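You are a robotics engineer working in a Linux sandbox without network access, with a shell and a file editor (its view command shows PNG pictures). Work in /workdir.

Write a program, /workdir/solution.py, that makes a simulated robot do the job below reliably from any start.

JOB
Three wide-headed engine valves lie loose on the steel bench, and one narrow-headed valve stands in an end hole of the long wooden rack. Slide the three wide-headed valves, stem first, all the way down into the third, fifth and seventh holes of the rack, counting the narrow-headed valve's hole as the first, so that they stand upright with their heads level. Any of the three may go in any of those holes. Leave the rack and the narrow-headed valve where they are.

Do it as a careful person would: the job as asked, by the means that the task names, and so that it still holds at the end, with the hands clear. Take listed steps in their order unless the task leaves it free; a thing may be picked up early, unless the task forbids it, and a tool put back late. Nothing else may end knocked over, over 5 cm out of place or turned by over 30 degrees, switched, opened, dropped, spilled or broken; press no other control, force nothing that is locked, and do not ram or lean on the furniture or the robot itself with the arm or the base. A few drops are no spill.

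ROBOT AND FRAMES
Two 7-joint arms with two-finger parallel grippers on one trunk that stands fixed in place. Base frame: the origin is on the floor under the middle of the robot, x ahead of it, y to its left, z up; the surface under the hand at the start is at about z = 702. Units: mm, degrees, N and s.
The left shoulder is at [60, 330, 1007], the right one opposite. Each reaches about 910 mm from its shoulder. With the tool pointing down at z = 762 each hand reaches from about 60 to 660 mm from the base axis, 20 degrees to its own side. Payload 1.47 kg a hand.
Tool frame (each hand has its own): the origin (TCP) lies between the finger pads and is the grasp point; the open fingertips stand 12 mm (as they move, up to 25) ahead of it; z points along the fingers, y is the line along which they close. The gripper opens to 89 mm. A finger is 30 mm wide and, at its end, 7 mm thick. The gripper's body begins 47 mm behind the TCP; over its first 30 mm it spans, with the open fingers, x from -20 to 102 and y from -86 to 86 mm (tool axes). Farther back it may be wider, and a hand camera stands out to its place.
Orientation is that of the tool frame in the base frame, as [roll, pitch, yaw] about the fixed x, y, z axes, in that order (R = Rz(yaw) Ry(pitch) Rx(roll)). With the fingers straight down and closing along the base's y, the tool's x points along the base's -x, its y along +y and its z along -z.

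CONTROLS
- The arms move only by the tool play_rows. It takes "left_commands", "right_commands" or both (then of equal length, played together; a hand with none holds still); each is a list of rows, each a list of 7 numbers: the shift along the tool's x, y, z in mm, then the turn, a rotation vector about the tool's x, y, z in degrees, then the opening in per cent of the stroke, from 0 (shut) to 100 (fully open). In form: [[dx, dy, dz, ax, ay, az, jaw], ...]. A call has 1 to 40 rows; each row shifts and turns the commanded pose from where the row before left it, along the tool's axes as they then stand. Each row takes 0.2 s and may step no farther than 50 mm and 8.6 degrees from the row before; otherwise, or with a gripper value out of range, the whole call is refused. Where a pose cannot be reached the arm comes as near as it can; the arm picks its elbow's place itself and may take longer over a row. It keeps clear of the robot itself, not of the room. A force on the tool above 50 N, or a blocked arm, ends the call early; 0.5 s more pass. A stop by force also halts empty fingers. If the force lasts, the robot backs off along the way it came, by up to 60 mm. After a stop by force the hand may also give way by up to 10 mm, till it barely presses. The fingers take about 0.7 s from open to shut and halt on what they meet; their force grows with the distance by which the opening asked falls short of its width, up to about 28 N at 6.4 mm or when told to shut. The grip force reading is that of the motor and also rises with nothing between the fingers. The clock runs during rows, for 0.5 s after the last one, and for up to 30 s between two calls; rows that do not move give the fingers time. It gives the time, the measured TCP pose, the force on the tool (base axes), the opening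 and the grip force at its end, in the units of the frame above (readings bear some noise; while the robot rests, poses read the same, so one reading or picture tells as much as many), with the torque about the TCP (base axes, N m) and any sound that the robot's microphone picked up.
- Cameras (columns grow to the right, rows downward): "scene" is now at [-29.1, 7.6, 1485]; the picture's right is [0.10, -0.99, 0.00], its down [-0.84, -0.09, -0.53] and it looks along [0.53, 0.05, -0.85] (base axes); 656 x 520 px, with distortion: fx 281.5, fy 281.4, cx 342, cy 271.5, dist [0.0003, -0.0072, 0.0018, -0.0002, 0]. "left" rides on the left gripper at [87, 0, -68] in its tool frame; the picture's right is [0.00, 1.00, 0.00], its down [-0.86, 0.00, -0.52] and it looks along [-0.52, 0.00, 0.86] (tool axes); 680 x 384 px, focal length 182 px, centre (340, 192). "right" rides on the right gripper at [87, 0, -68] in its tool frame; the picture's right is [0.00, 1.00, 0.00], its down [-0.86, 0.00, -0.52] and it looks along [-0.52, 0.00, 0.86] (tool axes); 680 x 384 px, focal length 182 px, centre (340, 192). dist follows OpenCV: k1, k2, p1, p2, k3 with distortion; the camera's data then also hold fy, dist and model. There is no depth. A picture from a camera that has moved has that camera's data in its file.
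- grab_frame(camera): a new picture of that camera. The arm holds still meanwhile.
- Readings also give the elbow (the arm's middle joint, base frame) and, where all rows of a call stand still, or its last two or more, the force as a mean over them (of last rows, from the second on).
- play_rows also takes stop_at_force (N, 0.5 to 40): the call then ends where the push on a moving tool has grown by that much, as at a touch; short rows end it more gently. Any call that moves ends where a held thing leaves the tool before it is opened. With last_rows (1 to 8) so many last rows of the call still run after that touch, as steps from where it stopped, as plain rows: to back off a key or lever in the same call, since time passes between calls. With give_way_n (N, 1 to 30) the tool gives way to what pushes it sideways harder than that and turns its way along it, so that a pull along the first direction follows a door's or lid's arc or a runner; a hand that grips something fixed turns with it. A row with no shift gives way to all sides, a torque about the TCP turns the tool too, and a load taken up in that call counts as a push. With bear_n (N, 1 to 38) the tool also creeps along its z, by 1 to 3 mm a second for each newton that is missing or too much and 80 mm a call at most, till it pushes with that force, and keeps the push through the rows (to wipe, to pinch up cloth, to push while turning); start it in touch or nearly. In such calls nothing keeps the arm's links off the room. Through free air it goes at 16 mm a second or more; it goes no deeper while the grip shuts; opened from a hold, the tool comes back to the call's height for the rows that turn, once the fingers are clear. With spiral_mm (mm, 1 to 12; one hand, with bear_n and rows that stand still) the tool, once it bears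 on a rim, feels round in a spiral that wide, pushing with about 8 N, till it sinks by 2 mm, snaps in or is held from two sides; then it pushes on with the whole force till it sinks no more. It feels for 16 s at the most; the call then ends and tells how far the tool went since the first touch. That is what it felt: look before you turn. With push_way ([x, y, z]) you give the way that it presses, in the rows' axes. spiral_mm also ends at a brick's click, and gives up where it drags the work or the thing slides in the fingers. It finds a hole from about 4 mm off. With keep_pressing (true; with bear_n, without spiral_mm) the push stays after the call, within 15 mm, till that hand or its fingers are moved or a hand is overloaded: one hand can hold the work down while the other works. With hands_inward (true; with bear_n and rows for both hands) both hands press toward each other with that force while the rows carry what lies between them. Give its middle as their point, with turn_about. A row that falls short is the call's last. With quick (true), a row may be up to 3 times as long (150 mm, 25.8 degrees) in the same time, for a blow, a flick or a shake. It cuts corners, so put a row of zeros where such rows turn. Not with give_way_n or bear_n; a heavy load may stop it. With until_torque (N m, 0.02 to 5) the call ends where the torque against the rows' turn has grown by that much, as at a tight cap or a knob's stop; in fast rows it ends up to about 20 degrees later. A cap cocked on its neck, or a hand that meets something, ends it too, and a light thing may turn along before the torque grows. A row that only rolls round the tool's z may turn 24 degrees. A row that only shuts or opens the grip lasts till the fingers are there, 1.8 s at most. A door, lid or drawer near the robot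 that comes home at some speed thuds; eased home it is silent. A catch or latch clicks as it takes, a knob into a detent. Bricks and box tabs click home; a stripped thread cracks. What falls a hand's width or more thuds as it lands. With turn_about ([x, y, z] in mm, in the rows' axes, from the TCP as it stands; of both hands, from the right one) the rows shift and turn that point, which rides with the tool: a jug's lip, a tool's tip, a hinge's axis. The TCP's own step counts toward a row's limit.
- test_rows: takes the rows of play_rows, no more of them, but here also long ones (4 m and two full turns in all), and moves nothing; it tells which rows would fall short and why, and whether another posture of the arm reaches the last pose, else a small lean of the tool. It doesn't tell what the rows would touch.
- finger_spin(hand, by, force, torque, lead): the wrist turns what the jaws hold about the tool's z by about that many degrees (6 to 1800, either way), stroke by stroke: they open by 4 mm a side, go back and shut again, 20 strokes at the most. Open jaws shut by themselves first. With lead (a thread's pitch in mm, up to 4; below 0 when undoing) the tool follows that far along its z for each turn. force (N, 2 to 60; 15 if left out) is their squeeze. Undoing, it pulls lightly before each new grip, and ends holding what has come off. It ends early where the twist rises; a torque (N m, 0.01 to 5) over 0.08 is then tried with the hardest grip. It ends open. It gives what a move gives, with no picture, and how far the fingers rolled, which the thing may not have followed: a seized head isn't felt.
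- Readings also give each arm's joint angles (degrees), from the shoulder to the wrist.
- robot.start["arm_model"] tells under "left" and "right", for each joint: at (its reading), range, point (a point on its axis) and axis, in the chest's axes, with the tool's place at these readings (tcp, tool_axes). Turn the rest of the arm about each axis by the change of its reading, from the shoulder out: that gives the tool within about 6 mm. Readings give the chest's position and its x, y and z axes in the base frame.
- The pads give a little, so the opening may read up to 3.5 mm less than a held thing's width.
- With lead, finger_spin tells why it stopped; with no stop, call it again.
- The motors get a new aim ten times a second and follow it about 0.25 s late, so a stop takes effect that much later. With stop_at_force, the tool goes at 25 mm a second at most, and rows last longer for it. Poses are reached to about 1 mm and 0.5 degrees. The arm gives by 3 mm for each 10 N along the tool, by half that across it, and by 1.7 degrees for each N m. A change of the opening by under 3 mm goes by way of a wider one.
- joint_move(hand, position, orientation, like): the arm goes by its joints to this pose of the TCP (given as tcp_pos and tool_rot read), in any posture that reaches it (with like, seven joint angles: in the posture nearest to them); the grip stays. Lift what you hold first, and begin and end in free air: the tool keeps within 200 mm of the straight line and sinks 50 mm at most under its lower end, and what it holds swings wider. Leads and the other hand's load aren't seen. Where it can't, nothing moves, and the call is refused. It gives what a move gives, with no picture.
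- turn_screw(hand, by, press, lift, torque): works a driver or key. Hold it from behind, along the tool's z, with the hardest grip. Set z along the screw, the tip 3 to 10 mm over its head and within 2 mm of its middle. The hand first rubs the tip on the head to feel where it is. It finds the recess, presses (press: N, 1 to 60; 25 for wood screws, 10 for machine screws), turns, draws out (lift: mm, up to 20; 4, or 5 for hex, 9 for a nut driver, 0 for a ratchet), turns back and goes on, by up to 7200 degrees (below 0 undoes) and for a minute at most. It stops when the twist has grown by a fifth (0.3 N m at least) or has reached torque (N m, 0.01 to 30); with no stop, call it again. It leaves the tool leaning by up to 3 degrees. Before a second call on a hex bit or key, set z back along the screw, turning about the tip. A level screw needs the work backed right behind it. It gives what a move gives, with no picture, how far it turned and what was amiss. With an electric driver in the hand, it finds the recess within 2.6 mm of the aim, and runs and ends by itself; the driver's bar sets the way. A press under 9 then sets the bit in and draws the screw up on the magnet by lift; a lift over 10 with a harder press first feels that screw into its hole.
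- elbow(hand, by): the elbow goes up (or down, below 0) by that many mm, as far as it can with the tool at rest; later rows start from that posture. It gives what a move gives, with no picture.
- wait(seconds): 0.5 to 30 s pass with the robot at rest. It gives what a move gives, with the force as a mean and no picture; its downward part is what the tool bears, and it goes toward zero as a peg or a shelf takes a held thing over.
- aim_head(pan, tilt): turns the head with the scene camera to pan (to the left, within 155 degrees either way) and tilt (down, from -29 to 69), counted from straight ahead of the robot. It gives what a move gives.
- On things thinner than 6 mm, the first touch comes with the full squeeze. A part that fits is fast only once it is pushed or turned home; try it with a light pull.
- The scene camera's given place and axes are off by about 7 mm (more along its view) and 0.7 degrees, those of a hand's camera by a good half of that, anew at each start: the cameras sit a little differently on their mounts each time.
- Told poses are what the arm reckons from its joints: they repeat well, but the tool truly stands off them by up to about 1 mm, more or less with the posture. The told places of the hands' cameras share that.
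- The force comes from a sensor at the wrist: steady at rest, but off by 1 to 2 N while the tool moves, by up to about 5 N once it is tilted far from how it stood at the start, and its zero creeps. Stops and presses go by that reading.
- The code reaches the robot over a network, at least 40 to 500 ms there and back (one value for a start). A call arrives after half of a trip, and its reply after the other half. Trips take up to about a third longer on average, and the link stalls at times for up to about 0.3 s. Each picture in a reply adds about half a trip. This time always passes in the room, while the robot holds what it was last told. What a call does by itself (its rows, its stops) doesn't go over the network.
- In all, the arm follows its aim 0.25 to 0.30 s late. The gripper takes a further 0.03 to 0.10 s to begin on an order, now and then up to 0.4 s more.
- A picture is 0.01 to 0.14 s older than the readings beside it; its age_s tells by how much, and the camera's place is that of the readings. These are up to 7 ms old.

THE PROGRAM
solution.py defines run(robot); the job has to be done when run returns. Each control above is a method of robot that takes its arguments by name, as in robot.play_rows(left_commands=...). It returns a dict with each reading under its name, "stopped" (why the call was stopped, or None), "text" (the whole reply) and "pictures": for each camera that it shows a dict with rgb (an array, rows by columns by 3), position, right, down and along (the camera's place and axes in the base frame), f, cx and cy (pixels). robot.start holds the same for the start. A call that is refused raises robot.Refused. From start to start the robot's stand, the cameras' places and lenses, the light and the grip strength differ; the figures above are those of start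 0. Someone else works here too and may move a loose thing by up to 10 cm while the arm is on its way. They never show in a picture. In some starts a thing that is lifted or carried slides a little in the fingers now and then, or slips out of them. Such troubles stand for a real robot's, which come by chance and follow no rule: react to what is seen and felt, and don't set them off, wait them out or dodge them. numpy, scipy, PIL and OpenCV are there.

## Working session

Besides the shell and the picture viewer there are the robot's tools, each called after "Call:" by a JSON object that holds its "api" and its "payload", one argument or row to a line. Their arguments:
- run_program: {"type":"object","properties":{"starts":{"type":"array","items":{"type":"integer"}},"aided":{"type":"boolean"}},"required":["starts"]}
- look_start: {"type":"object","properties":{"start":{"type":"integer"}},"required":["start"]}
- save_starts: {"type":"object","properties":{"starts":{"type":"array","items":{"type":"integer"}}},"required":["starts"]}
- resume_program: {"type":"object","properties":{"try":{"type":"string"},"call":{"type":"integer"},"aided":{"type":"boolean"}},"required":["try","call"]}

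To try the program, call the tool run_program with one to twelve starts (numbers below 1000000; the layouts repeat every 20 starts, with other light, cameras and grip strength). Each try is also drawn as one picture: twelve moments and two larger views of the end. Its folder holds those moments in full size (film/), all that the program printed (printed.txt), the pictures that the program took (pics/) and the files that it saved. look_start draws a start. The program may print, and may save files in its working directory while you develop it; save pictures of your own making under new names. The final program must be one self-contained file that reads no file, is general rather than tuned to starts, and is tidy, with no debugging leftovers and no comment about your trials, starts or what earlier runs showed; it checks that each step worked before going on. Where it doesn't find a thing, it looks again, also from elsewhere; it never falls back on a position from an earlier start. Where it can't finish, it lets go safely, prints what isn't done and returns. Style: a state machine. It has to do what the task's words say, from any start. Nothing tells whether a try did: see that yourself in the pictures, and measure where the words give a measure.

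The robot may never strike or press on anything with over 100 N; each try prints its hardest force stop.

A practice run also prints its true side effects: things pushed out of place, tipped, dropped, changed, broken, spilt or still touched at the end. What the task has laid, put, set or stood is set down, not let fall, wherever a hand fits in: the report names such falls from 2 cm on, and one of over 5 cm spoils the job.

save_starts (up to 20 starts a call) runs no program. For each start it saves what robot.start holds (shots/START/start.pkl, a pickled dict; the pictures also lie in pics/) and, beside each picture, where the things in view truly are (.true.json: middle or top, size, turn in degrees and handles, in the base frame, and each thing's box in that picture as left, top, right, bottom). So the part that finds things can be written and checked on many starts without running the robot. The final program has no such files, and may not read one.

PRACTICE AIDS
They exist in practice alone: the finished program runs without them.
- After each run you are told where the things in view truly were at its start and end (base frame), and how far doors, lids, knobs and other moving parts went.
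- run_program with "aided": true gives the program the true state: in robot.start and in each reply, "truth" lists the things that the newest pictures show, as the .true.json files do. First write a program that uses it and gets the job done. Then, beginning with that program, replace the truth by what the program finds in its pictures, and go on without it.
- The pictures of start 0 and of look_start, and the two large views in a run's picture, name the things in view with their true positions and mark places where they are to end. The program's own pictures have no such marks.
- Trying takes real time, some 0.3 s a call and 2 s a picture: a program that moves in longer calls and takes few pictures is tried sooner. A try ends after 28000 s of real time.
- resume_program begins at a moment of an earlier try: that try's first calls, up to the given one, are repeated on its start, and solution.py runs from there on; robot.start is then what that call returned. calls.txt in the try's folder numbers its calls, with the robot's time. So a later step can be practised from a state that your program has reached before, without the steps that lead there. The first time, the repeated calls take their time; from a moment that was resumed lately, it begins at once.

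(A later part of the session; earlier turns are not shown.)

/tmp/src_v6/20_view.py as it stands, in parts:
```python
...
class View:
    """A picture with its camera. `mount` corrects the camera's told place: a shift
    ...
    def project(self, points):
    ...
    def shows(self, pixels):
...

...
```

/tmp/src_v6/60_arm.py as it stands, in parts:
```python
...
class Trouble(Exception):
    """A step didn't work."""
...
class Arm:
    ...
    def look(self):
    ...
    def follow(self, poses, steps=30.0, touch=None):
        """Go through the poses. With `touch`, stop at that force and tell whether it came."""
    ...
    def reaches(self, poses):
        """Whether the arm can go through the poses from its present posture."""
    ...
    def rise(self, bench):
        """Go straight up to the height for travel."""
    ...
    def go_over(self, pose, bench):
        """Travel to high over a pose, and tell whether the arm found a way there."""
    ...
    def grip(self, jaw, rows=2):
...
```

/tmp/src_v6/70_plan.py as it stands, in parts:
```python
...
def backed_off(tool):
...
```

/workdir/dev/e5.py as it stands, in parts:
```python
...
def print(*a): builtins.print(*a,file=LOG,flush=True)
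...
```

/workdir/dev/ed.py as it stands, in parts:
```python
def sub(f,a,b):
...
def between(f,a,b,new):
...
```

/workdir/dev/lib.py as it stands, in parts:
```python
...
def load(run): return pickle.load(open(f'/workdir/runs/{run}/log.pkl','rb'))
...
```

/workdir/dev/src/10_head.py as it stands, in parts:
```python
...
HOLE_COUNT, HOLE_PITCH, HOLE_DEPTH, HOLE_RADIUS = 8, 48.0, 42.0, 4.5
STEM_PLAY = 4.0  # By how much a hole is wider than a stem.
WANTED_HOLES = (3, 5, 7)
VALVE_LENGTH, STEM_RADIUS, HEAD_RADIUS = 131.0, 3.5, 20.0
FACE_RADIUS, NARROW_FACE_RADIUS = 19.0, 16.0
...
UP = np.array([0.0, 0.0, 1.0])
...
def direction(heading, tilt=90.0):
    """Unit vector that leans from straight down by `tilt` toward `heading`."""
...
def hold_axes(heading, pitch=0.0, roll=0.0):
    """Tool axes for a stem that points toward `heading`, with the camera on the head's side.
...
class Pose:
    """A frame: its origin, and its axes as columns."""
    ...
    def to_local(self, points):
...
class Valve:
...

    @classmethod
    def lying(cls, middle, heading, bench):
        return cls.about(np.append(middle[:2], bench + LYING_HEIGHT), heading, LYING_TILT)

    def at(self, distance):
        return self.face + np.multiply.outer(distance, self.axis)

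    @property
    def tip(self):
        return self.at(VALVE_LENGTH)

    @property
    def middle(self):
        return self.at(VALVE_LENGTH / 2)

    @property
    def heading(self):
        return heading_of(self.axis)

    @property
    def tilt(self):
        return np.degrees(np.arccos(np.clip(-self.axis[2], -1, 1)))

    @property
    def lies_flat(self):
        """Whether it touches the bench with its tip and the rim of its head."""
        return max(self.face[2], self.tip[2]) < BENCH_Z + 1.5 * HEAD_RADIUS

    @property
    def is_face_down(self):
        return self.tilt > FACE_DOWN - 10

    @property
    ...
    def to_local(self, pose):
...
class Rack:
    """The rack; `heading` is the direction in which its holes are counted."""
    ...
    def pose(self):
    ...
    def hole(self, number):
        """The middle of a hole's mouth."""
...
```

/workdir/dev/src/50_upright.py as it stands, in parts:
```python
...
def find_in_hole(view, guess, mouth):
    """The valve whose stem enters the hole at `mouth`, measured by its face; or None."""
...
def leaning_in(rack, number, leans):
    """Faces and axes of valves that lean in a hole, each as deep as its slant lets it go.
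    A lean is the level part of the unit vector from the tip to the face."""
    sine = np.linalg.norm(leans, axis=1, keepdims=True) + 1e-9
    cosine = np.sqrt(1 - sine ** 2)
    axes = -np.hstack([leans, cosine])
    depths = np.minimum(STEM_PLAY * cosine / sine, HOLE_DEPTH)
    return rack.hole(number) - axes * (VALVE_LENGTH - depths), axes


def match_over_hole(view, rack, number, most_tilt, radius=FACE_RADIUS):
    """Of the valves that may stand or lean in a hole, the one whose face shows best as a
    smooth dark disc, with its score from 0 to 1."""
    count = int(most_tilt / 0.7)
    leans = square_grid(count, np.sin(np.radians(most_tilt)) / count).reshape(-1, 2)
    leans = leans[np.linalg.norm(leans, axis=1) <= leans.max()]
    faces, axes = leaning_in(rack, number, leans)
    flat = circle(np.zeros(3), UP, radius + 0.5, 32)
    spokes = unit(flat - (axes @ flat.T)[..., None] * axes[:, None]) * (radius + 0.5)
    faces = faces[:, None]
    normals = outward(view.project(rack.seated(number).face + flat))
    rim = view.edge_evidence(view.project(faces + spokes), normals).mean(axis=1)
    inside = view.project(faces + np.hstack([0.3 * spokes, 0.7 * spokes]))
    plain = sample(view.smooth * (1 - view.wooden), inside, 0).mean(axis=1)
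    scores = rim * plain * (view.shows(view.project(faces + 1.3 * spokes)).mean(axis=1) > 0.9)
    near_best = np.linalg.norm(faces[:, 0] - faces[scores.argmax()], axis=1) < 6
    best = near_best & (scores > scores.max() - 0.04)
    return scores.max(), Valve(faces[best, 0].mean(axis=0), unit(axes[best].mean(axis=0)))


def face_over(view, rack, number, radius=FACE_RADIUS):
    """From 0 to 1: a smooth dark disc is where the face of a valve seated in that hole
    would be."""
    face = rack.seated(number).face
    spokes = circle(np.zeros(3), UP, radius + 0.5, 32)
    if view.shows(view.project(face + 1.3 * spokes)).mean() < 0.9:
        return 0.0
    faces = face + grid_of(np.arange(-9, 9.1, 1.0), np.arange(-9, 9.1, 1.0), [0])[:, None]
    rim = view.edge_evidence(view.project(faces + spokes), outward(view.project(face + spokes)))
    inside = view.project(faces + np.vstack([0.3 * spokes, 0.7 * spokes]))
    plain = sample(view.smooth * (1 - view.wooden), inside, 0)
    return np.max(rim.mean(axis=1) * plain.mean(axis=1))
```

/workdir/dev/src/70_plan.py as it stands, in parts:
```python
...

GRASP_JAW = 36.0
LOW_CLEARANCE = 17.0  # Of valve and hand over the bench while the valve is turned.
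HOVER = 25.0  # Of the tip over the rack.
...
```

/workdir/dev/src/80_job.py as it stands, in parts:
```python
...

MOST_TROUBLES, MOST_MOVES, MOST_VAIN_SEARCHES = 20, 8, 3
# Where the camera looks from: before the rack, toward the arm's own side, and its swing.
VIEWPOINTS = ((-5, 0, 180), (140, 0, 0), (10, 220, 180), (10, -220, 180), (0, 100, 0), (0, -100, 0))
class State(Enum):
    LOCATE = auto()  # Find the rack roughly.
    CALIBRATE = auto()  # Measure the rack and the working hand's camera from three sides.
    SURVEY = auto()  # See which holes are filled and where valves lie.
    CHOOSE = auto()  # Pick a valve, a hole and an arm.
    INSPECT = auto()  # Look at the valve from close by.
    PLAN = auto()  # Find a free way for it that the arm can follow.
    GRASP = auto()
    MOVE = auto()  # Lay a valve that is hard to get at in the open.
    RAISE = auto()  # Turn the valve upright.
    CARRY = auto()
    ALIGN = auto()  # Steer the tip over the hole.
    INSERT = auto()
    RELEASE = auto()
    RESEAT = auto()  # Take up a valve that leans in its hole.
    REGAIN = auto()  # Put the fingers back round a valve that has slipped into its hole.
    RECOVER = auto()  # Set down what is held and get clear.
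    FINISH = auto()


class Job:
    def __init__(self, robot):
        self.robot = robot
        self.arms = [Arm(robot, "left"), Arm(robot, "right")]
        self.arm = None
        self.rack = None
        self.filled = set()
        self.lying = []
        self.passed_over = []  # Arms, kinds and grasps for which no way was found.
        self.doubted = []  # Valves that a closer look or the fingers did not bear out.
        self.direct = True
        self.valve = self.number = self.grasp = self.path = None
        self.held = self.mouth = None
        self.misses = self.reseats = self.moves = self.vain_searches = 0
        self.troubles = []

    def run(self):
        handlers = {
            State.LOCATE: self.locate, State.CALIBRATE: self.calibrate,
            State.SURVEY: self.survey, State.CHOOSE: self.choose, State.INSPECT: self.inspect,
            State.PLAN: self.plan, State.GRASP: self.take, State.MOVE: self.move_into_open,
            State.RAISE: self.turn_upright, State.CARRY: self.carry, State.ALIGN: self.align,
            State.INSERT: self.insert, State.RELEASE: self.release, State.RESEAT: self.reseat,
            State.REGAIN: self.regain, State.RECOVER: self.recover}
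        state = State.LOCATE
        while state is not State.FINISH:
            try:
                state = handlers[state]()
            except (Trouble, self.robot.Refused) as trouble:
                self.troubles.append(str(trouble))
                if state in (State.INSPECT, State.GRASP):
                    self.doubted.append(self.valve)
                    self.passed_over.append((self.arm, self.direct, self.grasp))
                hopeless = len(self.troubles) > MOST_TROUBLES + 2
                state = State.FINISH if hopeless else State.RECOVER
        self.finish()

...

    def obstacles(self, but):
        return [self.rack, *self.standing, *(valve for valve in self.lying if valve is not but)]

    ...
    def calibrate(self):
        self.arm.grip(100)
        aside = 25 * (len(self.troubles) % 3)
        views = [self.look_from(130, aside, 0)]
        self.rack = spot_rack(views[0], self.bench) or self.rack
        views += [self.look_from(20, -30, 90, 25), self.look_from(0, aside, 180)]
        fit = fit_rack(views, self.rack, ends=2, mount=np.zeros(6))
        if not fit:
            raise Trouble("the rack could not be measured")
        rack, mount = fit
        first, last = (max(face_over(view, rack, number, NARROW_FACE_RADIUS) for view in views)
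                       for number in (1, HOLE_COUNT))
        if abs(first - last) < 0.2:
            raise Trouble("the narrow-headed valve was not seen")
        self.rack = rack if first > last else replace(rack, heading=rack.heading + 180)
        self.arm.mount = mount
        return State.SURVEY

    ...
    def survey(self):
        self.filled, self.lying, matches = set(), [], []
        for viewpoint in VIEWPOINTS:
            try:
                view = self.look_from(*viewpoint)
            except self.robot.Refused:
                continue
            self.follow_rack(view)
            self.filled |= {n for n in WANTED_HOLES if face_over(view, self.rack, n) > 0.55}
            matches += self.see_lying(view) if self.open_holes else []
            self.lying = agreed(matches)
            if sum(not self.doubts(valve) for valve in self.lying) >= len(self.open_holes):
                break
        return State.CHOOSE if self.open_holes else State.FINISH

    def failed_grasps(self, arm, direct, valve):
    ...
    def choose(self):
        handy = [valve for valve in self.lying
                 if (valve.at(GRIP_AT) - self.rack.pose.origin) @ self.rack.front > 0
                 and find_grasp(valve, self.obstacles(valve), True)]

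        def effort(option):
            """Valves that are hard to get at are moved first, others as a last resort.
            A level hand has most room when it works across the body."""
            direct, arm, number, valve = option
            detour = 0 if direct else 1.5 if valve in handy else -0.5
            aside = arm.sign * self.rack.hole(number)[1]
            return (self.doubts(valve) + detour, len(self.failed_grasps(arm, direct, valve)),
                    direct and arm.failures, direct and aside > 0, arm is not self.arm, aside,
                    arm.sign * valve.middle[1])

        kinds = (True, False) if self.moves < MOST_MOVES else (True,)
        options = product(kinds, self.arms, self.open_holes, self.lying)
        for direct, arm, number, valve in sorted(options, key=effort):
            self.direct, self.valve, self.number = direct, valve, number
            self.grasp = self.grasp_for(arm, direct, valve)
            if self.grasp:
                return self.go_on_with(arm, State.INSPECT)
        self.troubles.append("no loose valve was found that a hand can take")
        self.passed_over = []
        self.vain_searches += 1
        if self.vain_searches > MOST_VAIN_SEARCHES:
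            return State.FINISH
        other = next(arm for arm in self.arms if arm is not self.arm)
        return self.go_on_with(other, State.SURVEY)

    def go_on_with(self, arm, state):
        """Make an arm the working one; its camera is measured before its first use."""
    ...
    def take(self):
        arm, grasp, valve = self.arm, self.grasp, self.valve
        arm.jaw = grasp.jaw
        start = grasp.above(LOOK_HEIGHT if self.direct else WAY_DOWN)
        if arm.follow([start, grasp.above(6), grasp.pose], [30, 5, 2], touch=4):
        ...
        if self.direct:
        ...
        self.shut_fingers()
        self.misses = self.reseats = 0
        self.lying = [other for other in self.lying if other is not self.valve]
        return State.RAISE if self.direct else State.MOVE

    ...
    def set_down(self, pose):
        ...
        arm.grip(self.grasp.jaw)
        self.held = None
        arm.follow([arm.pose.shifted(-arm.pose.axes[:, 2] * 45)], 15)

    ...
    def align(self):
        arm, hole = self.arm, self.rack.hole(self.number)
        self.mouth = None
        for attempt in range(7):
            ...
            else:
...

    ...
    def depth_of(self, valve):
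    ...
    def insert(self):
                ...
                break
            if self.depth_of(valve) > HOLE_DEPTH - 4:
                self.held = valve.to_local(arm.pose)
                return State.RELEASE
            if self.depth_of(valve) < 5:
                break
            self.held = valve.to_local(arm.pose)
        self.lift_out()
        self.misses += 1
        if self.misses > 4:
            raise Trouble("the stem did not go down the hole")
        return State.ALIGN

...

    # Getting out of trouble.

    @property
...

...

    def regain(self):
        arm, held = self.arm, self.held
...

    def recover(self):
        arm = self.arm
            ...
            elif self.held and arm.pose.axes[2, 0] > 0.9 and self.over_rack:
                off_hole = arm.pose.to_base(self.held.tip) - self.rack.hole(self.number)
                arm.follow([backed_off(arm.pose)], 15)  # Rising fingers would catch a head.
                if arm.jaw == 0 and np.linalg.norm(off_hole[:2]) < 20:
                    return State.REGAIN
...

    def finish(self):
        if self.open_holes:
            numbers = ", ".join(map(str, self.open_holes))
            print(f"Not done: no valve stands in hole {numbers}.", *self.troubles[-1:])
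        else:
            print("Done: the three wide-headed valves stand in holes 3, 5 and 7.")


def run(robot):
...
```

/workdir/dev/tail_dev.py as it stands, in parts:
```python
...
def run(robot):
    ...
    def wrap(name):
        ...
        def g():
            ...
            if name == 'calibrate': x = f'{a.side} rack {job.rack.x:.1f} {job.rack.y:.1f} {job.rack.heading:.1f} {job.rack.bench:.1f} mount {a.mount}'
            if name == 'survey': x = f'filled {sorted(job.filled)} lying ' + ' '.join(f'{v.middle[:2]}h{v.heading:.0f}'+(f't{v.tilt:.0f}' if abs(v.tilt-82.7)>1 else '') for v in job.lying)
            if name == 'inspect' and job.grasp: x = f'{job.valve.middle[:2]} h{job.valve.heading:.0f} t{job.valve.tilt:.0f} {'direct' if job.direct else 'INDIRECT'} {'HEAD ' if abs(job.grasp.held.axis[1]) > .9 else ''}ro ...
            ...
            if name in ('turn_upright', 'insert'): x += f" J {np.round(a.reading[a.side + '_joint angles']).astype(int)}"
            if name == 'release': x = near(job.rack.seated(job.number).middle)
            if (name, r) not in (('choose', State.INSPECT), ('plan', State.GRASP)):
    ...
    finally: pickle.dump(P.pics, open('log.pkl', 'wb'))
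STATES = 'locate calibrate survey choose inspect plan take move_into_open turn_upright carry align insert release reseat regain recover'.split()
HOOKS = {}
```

```bash
cd /workdir/dev; cat > /tmp/e.py <<'E'
exec(open('/workdir/dev/ed.py').read())
sub('10_head.py','STEM_PLAY = 4.0','STEM_PLAY = 4.6')
s=open('/workdir/dev/src/50_upright.py').read()
s=s[:s.index('\n\ndef face_over(')]
open('/workdir/dev/src/50_upright.py','w').write(s)
f='50_upright.py'
sub(f,'''    return rack.hole(number) - axes * (VALVE_LENGTH - depths), axes
''','''    mouths = rack.hole(number) - axes * (1, 1, 0) * depths / 2
    return mouths - axes * (VALVE_LENGTH - depths), axes
''')
sub(f,'''    scores = rim * plain * (view.shows(view.project(faces + 1.3 * spokes)).mean(axis=1) > 0.9)
''','''    in_sight = view.shows(view.project(faces + 1.3 * spokes)).mean(axis=1) > 0.9
    scores = rim * plain * in_sight * axes[:, 2] ** 2  # A steep slant needs more evidence.
''')
f='80_job.py'
sub(f,'''MOST_TROUBLES, MOST_MOVES, MOST_VAIN_SEARCHES = 20, 8, 3
''','''MOST_TROUBLES, MOST_MOVES, MOST_PINCHES, MOST_VAIN_SEARCHES = 20, 8, 8, 3
DEEP_ENOUGH = 32.0  # From this depth on a stem can't jam in its hole.
OFF_AXIS = 6.5  # A head that is farther from its hole's axis isn't level.
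''')
sub(f,'''    REGAIN = auto()  # Put the fingers back round a valve that has slipped into its hole.
''','''    SIGHT = auto()  # Look from close above at a valve that was left leaning in its hole.
    STRAIGHTEN = auto()  # Pinch its head, bring it over the hole and let it down.
''')
sub(f,'''    RESEAT = auto()  # Take up a valve that leans in its hole.
''','''    RESEAT = auto()  # Take up a valve that tips against its hole's wall when let go.
''')
sub(f,'''State.REGAIN: self.regain, State.RECOVER: self.recover}''','''State.SIGHT: self.sight, State.STRAIGHTEN: self.straighten, State.RECOVER: self.recover}''')
sub(f,'''        self.filled = set()
        self.lying = []
''','''        self.in_holes = {}  # Valves by the numbers of their holes.
        self.lying = []
''')
sub(f,'''        self.misses = self.reseats = self.moves = self.vain_searches = 0
''','''        self.rim_error = 0.0  # How much higher the rack's top was felt than seen.
        self.misses = self.reseats = self.moves = self.pinches = self.vain_searches = 0
''')
between(f,'''    @property
    def open_holes''','''    def obstacles''','''    @property
    def idle_arm(self):
        return next(arm for arm in self.arms if arm is not self.arm)

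    @property
    def open_holes(self):
        return [number for number in WANTED_HOLES if number not in self.in_holes]

    @property
    def crooked_holes(self):
        return [number for number, valve in self.in_holes.items()
                if np.linalg.norm((valve.face - self.rack.hole(number))[:2]) > OFF_AXIS]

    @property
    def standing(self):
        return [self.rack.seated(1), *self.in_holes.values()]

''')
sub(f,'''        first, last = (max(face_over(view, rack, number, NARROW_FACE_RADIUS) for view in views)
                       for number in (1, HOLE_COUNT))
''','''        first, last = (max(match_over_hole(view, rack, number, 6, NARROW_FACE_RADIUS)[0]
                           for view in views) for number in (1, HOLE_COUNT))
''')
sub(f,"self.filled, self.lying, matches = set(), [], []","self.in_holes, self.lying, matches = {}, [], []")
sub(f,'''            self.filled |= {n for n in WANTED_HOLES if face_over(view, self.rack, n) > 0.55}
''','''            for number in self.open_holes:
                score, valve = match_over_hole(view, self.rack, number, 34)
                if score > 0.55:
                    self.in_holes[number] = valve
''')
sub(f,'''        return State.CHOOSE if self.open_holes else State.FINISH
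''','''        return self.what_is_left()

    def what_is_left(self):
        if self.crooked_holes and self.pinches < MOST_PINCHES:
            self.number = self.crooked_holes[0]
            return State.SIGHT
        return State.CHOOSE if self.open_holes else State.FINISH
''')
sub(f,'''        other = next(arm for arm in self.arms if arm is not self.arm)
        return self.go_on_with(other, State.SURVEY)
''','''        return self.go_on_with(self.idle_arm, State.SURVEY)
''')
sub(f,'''        self.misses = self.reseats = 0
''','''        self.misses = self.reseats = self.rim_error = 0
''')
sub(f,'''        arm, hole = self.arm, self.rack.hole(self.number)
''','''        arm, hole = self.arm, self.rack.hole(self.number) + UP * self.rim_error
''')
sub(f,'''            if self.depth_of(valve) > HOLE_DEPTH - 4:
                self.held = valve.to_local(arm.pose)
                return State.RELEASE
            if self.depth_of(valve) < 5:
                break
            self.held = valve.to_local(arm.pose)
''','''            if self.depth_of(valve) < 5:
                self.rim_error = np.clip(valve.tip[2] - self.rack.top, -5, 5)
                break
            self.held = valve.to_local(arm.pose)
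            if self.depth_of(valve) > DEEP_ENOUGH:
                return State.RELEASE
''')
sub(f,"self.depth_of(valve) > HOLE_DEPTH - 4","self.depth_of(valve) > DEEP_ENOUGH")
between(f,'    def regain(','    def recover(','')
between(f,'                off_hole =','            self.held = None\n            arm.rise','''                arm.follow([backed_off(arm.pose)], 15)  # Rising fingers would catch a head.
''')
sub(f,'''    # Getting out of trouble.
''','''    def sight(self):
        arm, valve = self.arm, self.in_holes[self.number]
        arm.grip(PINCH_JAW)
        for swing in (0, 180):  # The fingers close across the lean: the head hinges in them.
            axes = hold_axes(valve.heading + swing)
            poses = [Pose(place, axes) for place in
                     (valve.face + UP * 45, valve.face, self.rack.seated(self.number).face)]
            if arm.go_over(poses[0], self.bench) and arm.reaches(poses):
                break
        else:
            self.pinches += 1
            return self.go_on_with(self.idle_arm, State.SIGHT)
        arm.follow(poses[:1])
        valve = find_in_hole(arm.look(), valve, self.rack.hole(self.number))
        if valve is None:
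            self.pinches += 1
            raise Trouble("the leaning valve was not seen from close by")
        self.in_holes[self.number] = valve
        if self.number in self.crooked_holes:
            return State.STRAIGHTEN
        arm.rise(self.bench)
        return self.what_is_left()

    def straighten(self):
        arm, valve = self.arm, self.in_holes[self.number]
        axes, mouth = arm.pose.axes, self.rack.hole(self.number)
        over_tip = mouth + direction(valve.heading) * STEM_PLAY / 3
        upright = Pose(over_tip + UP * np.linalg.norm(valve.face - mouth), axes)
        seated = Pose(over_tip + UP * (VALVE_LENGTH - HOLE_DEPTH - 6), axes)
        self.pinches += 1
        if arm.follow([Pose(valve.face + UP * 30, axes), Pose(valve.face, axes)], 5, touch=4):
            raise Trouble("the fingers met something on their way down")
        try:
            arm.grip(0)
            if abs(arm.opening - 2 * HEAD_RADIUS) > 6:
                raise Trouble("the fingers did not shut on the head")
            arm.follow([upright], 3, touch=10)
            arm.follow([seated], 2, touch=4)
        finally:
            arm.grip(PINCH_JAW, rows=4)
        arm.rise(self.bench)
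        return State.SURVEY

    # Getting out of trouble.
''')
between(f,'''    def finish(self):''','''\n\ndef run(''','''    def finish(self):
        for number in self.open_holes:
            print(f"Not done: no valve stands in hole {number}.", *self.troubles[-1:])
        for number in self.crooked_holes:
            print(f"Not done: the valve in hole {number} leans.", *self.troubles[-1:])
        if not self.open_holes and not self.crooked_holes:
            print("Done: the three wide-headed valves stand in holes 3, 5 and 7.")
''')
sub('70_plan.py','GRASP_JAW = 36.0\n','GRASP_JAW, PINCH_JAW = 36.0, 76.0  # Openings, in per cent, round a stem and round a head.\n')
E
python3 /tmp/e.py; grep -n "filled\|face_over" src/*.py; sed -i "s/release reseat regain recover/release reseat sight straighten recover/; s/x = f'filled {sorted(job.filled)} lying '/x = f'filled {[(n, (v.face - job.rack.seated(n).face).round().tolist()) for n, v in job.in_holes.items()]} lying '/; s/            if name == 'release': x =/            if name == 'sight': x = f'{a.side} hole {job.number} off {job.in_holes[job.number].face - job.rack.seated(job.number).face} ' + near(job.rack.seated(job.number).middle)\n&/" tail_dev.py
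cat > t_over.py <<'E'
import glob,pickle,sys
exec(''.join(open(f).read() for f in sorted(glob.glob('/workdir/dev/src/*.py'))))
np.set_printoptions(precision=1,suppress=True)
emp=[];full=[];off=[];nar=[]
for d in sorted(sum((glob.glob(f'/workdir/runs/{p}*') for p in sys.argv[1:]),[])):
    try: L=pickle.load(open(d+'/log.pkl','rb'))
    except Exception: continue
    for i,p in enumerate(L):
        T=p['reply'].get('truth')
        if p['tag']!='survey' or not T or p['mount'] is None: continue
        rack=Rack(*p['rack']); v=View(p['pic'],p['mount'],p['state'][p['cam']+'_opening'])
        for k in (3,5,7):
            s,x=match_over_hole(v,rack,k,34); o=np.linalg.norm((x.face-rack.hole(k))[:2])
            t=[t for t in T if t['name']=='inlet valve' and np.linalg.norm(t['centre']-rack.seated(k).middle)<10]
            if t:
                full.append(s)
                if s>.55: off.append(o)
                if s>.55 and (o>5.5 or t[0]['tilt']>2): print('off',d[14:],i,k,round(s,2),round(o,1),t[0]['tilt'],v.pose.origin-rack.hole(k))
            else:
                emp.append(s)
                if s>.45: print('EMPTY',d[14:],i,k,round(s,2),round(x.tilt),x.face,[(t['centre'],t['tilt']) for t in T if t['name']=='inlet valve'])
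print(len(emp),np.percentile(emp,[50,90,99,100]).round(2).tolist(),len(full),np.percentile(full,[1,10,50]).round(2).tolist(),np.percentile(off,[50,90,99,100]))
E
(timeout 500 python3 t_over.py 034 030 029 028 023 > /tmp/o1.txt &  timeout 500 python3 t_over.py 021 022 019 > /tmp/o2.txt; wait); cut -c1-220 /tmp/o1.txt /tmp/o2.txt
```

```text
src/80_job.py:15:    SURVEY = auto()  # See which holes are filled and where valves lie.
EMPTY 023_start10 24 5 0.5 9 [525.4   6.3 854.4] [([643.0, 215.0, 725.0], 93), ([593.0, 9.0, 738.0], 60), ([404.0, -73.0, 714.0], 83)]
EMPTY 023_start10 31 5 0.51 9 [525.    7.3 853.4] [([643.0, 215.0, 725.0], 93), ([593.0, 9.0, 738.0], 60), ([474.0, 92.0, 714.0], 83)]
EMPTY 023_start10 45 5 0.53 9 [525.7   7.3 853.1] [([643.0, 215.0, 725.0], 93), ([593.0, 9.0, 738.0], 60), ([392.0, -221.0, 714.0], 83)]
EMPTY 023_start10 69 5 0.48 9 [525.6   7.5 852.9] [([643.0, 215.0, 725.0], 93), ([593.0, 9.0, 738.0], 60), ([530.0, -73.0, 775.0], 0)]
off 023_start3 49 3 1.0 7.5 0 [   3.6 -172.1  277.9]
off 023_start3 56 7 0.99 10.4 4 [  4.1 119.9 282. ]
off 023_start3 57 7 0.79 11.1 4 [-140.6  118.6  281.8]
off 023_start3 59 7 0.99 10.4 4 [  2.8 120.1 278.2]
off 023_start3 63 7 0.99 10.7 4 [  4.7 120.7 281.2]
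off 023_start3 64 7 0.76 10.5 4 [-140.3  118.8  282.1]
off 023_start3 68 7 0.99 10.4 4 [  3.3 120.4 277.5]
off 023_start3 72 7 0.99 10.8 4 [  4.4 120.6 281.2]
off 023_start3 73 7 0.8 11.6 4 [-140.  119.  282.]
off 023_start3 76 7 0.99 10.3 4 [  3.7 120.6 277.6]
off 023_start3 84 7 0.99 10.6 4 [  3.9 120.2 282. ]
off 034_start113 57 3 0.99 7.1 0 [   0.6 -172.6  280.5]
off 034_start113 64 3 1.0 7.3 0 [   0.5 -172.8  280.4]
off 034_start113 71 3 0.99 7.3 0 [   0.3 -172.8  280. ]
off 034_start113 78 3 1.0 7.3 0 [  -0.1 -172.8  280.3]
off 034_start113 87 3 1.0 7.3 0 [   0.7 -172.4  280.7]
off 034_start113 101 3 0.99 7.7 0 [   0.4 -172.   280.4]
off 034_start113 108 3 0.98 7.2 0 [   0.6 -174.   280.3]
600 [0.25, 0.35, 0.41, 0.53] 468 [0.0, 0.12, 0.98] [ 2.3  3.8 10.6 11.6]
EMPTY 019_start6 27 7 0.63 16 [ 480.4 -137.7  862.3] [([354.0, 67.0, 714.0], 83), ([354.0, -53.0, 714.0], 83), ([482.0, -125.0, 775.0], 0)]
EMPTY 019_start6 28 5 0.65 16 [ 481.  -108.   862.1] [([354.0, 67.0, 714.0], 83), ([354.0, -53.0, 714.0], 83), ([482.0, -125.0, 775.0], 0)]
EMPTY 019_start6 36 5 0.76 19 [ 483.2 -116.5  863.1] [([354.0, 67.0, 714.0], 83), ([482.0, -125.0, 775.0], 0), ([481.0, -172.0, 775.0], 0)]
EMPTY 019_start6 40 5 0.72 16 [ 481.  -109.6  862.5] [([354.0, 67.0, 714.0], 83), ([482.0, -125.0, 775.0], 0), ([481.0, -172.0, 775.0], 0)]
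EMPTY 019_start6 43 5 0.82 19 [ 483.9 -115.7  863.1] [([438.0, 59.0, 714.0], 83), ([482.0, -125.0, 775.0], 0), ([482.0, -172.0, 775.0], 0)]
EMPTY 019_start6 44 5 0.5 21 [ 465.3 -117.4  863. ] [([438.0, 59.0, 714.0], 83), ([482.0, -125.0, 775.0], 0), ([482.0, -172.0, 775.0], 0)]
EMPTY 019_start6 47 5 0.67 15 [ 481.  -107.3  862. ] [([438.0, 59.0, 714.0], 83), ([482.0, -125.0, 775.0], 0), ([482.0, -172.0, 775.0], 0)]
EMPTY 019_start6 49 5 0.82 19 [ 482.9 -116.2  863.1] [([357.0, 48.0, 714.0], 83), ([482.0, -125.0, 775.0], 0), ([482.0, -172.0, 775.0], 0)]
EMPTY 019_start6 53 5 0.7 15 [ 481.5 -107.5  862. ] [([357.0, 48.0, 714.0], 83), ([482.0, -125.0, 775.0], 0), ([482.0, -172.0, 775.0], 0)]
EMPTY 019_start6 56 5 0.85 19 [ 483.9 -115.7  863.1] [([437.0, 48.0, 714.0], 83), ([482.0, -125.0, 775.0], 0), ([482.0, -172.0, 775.0], 0)]
EMPTY 019_start6 57 5 0.48 20 [ 469.5 -116.6  863.1] [([437.0, 48.0, 714.0], 83), ([482.0, -125.0, 775.0], 0), ([482.0, -172.0, 775.0], 0)]
EMPTY 019_start6 61 5 0.82 19 [ 483.9 -115.7  863.1] [([352.0, 49.0, 714.0], 83), ([482.0, -125.0, 775.0], 0), ([482.0, -172.0, 775.0], 0)]
EMPTY 019_start6 65 5 0.75 16 [ 481.  -108.   862.2] [([352.0, 49.0, 714.0], 83), ([482.0, -125.0, 775.0], 0), ([482.0, -172.0, 775.0], 0)]
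605 [0.26, 0.34, 0.72, 0.85] 79 [0.0, 0.1, 0.97] [2.1 3.1 4.1 4.3]
```

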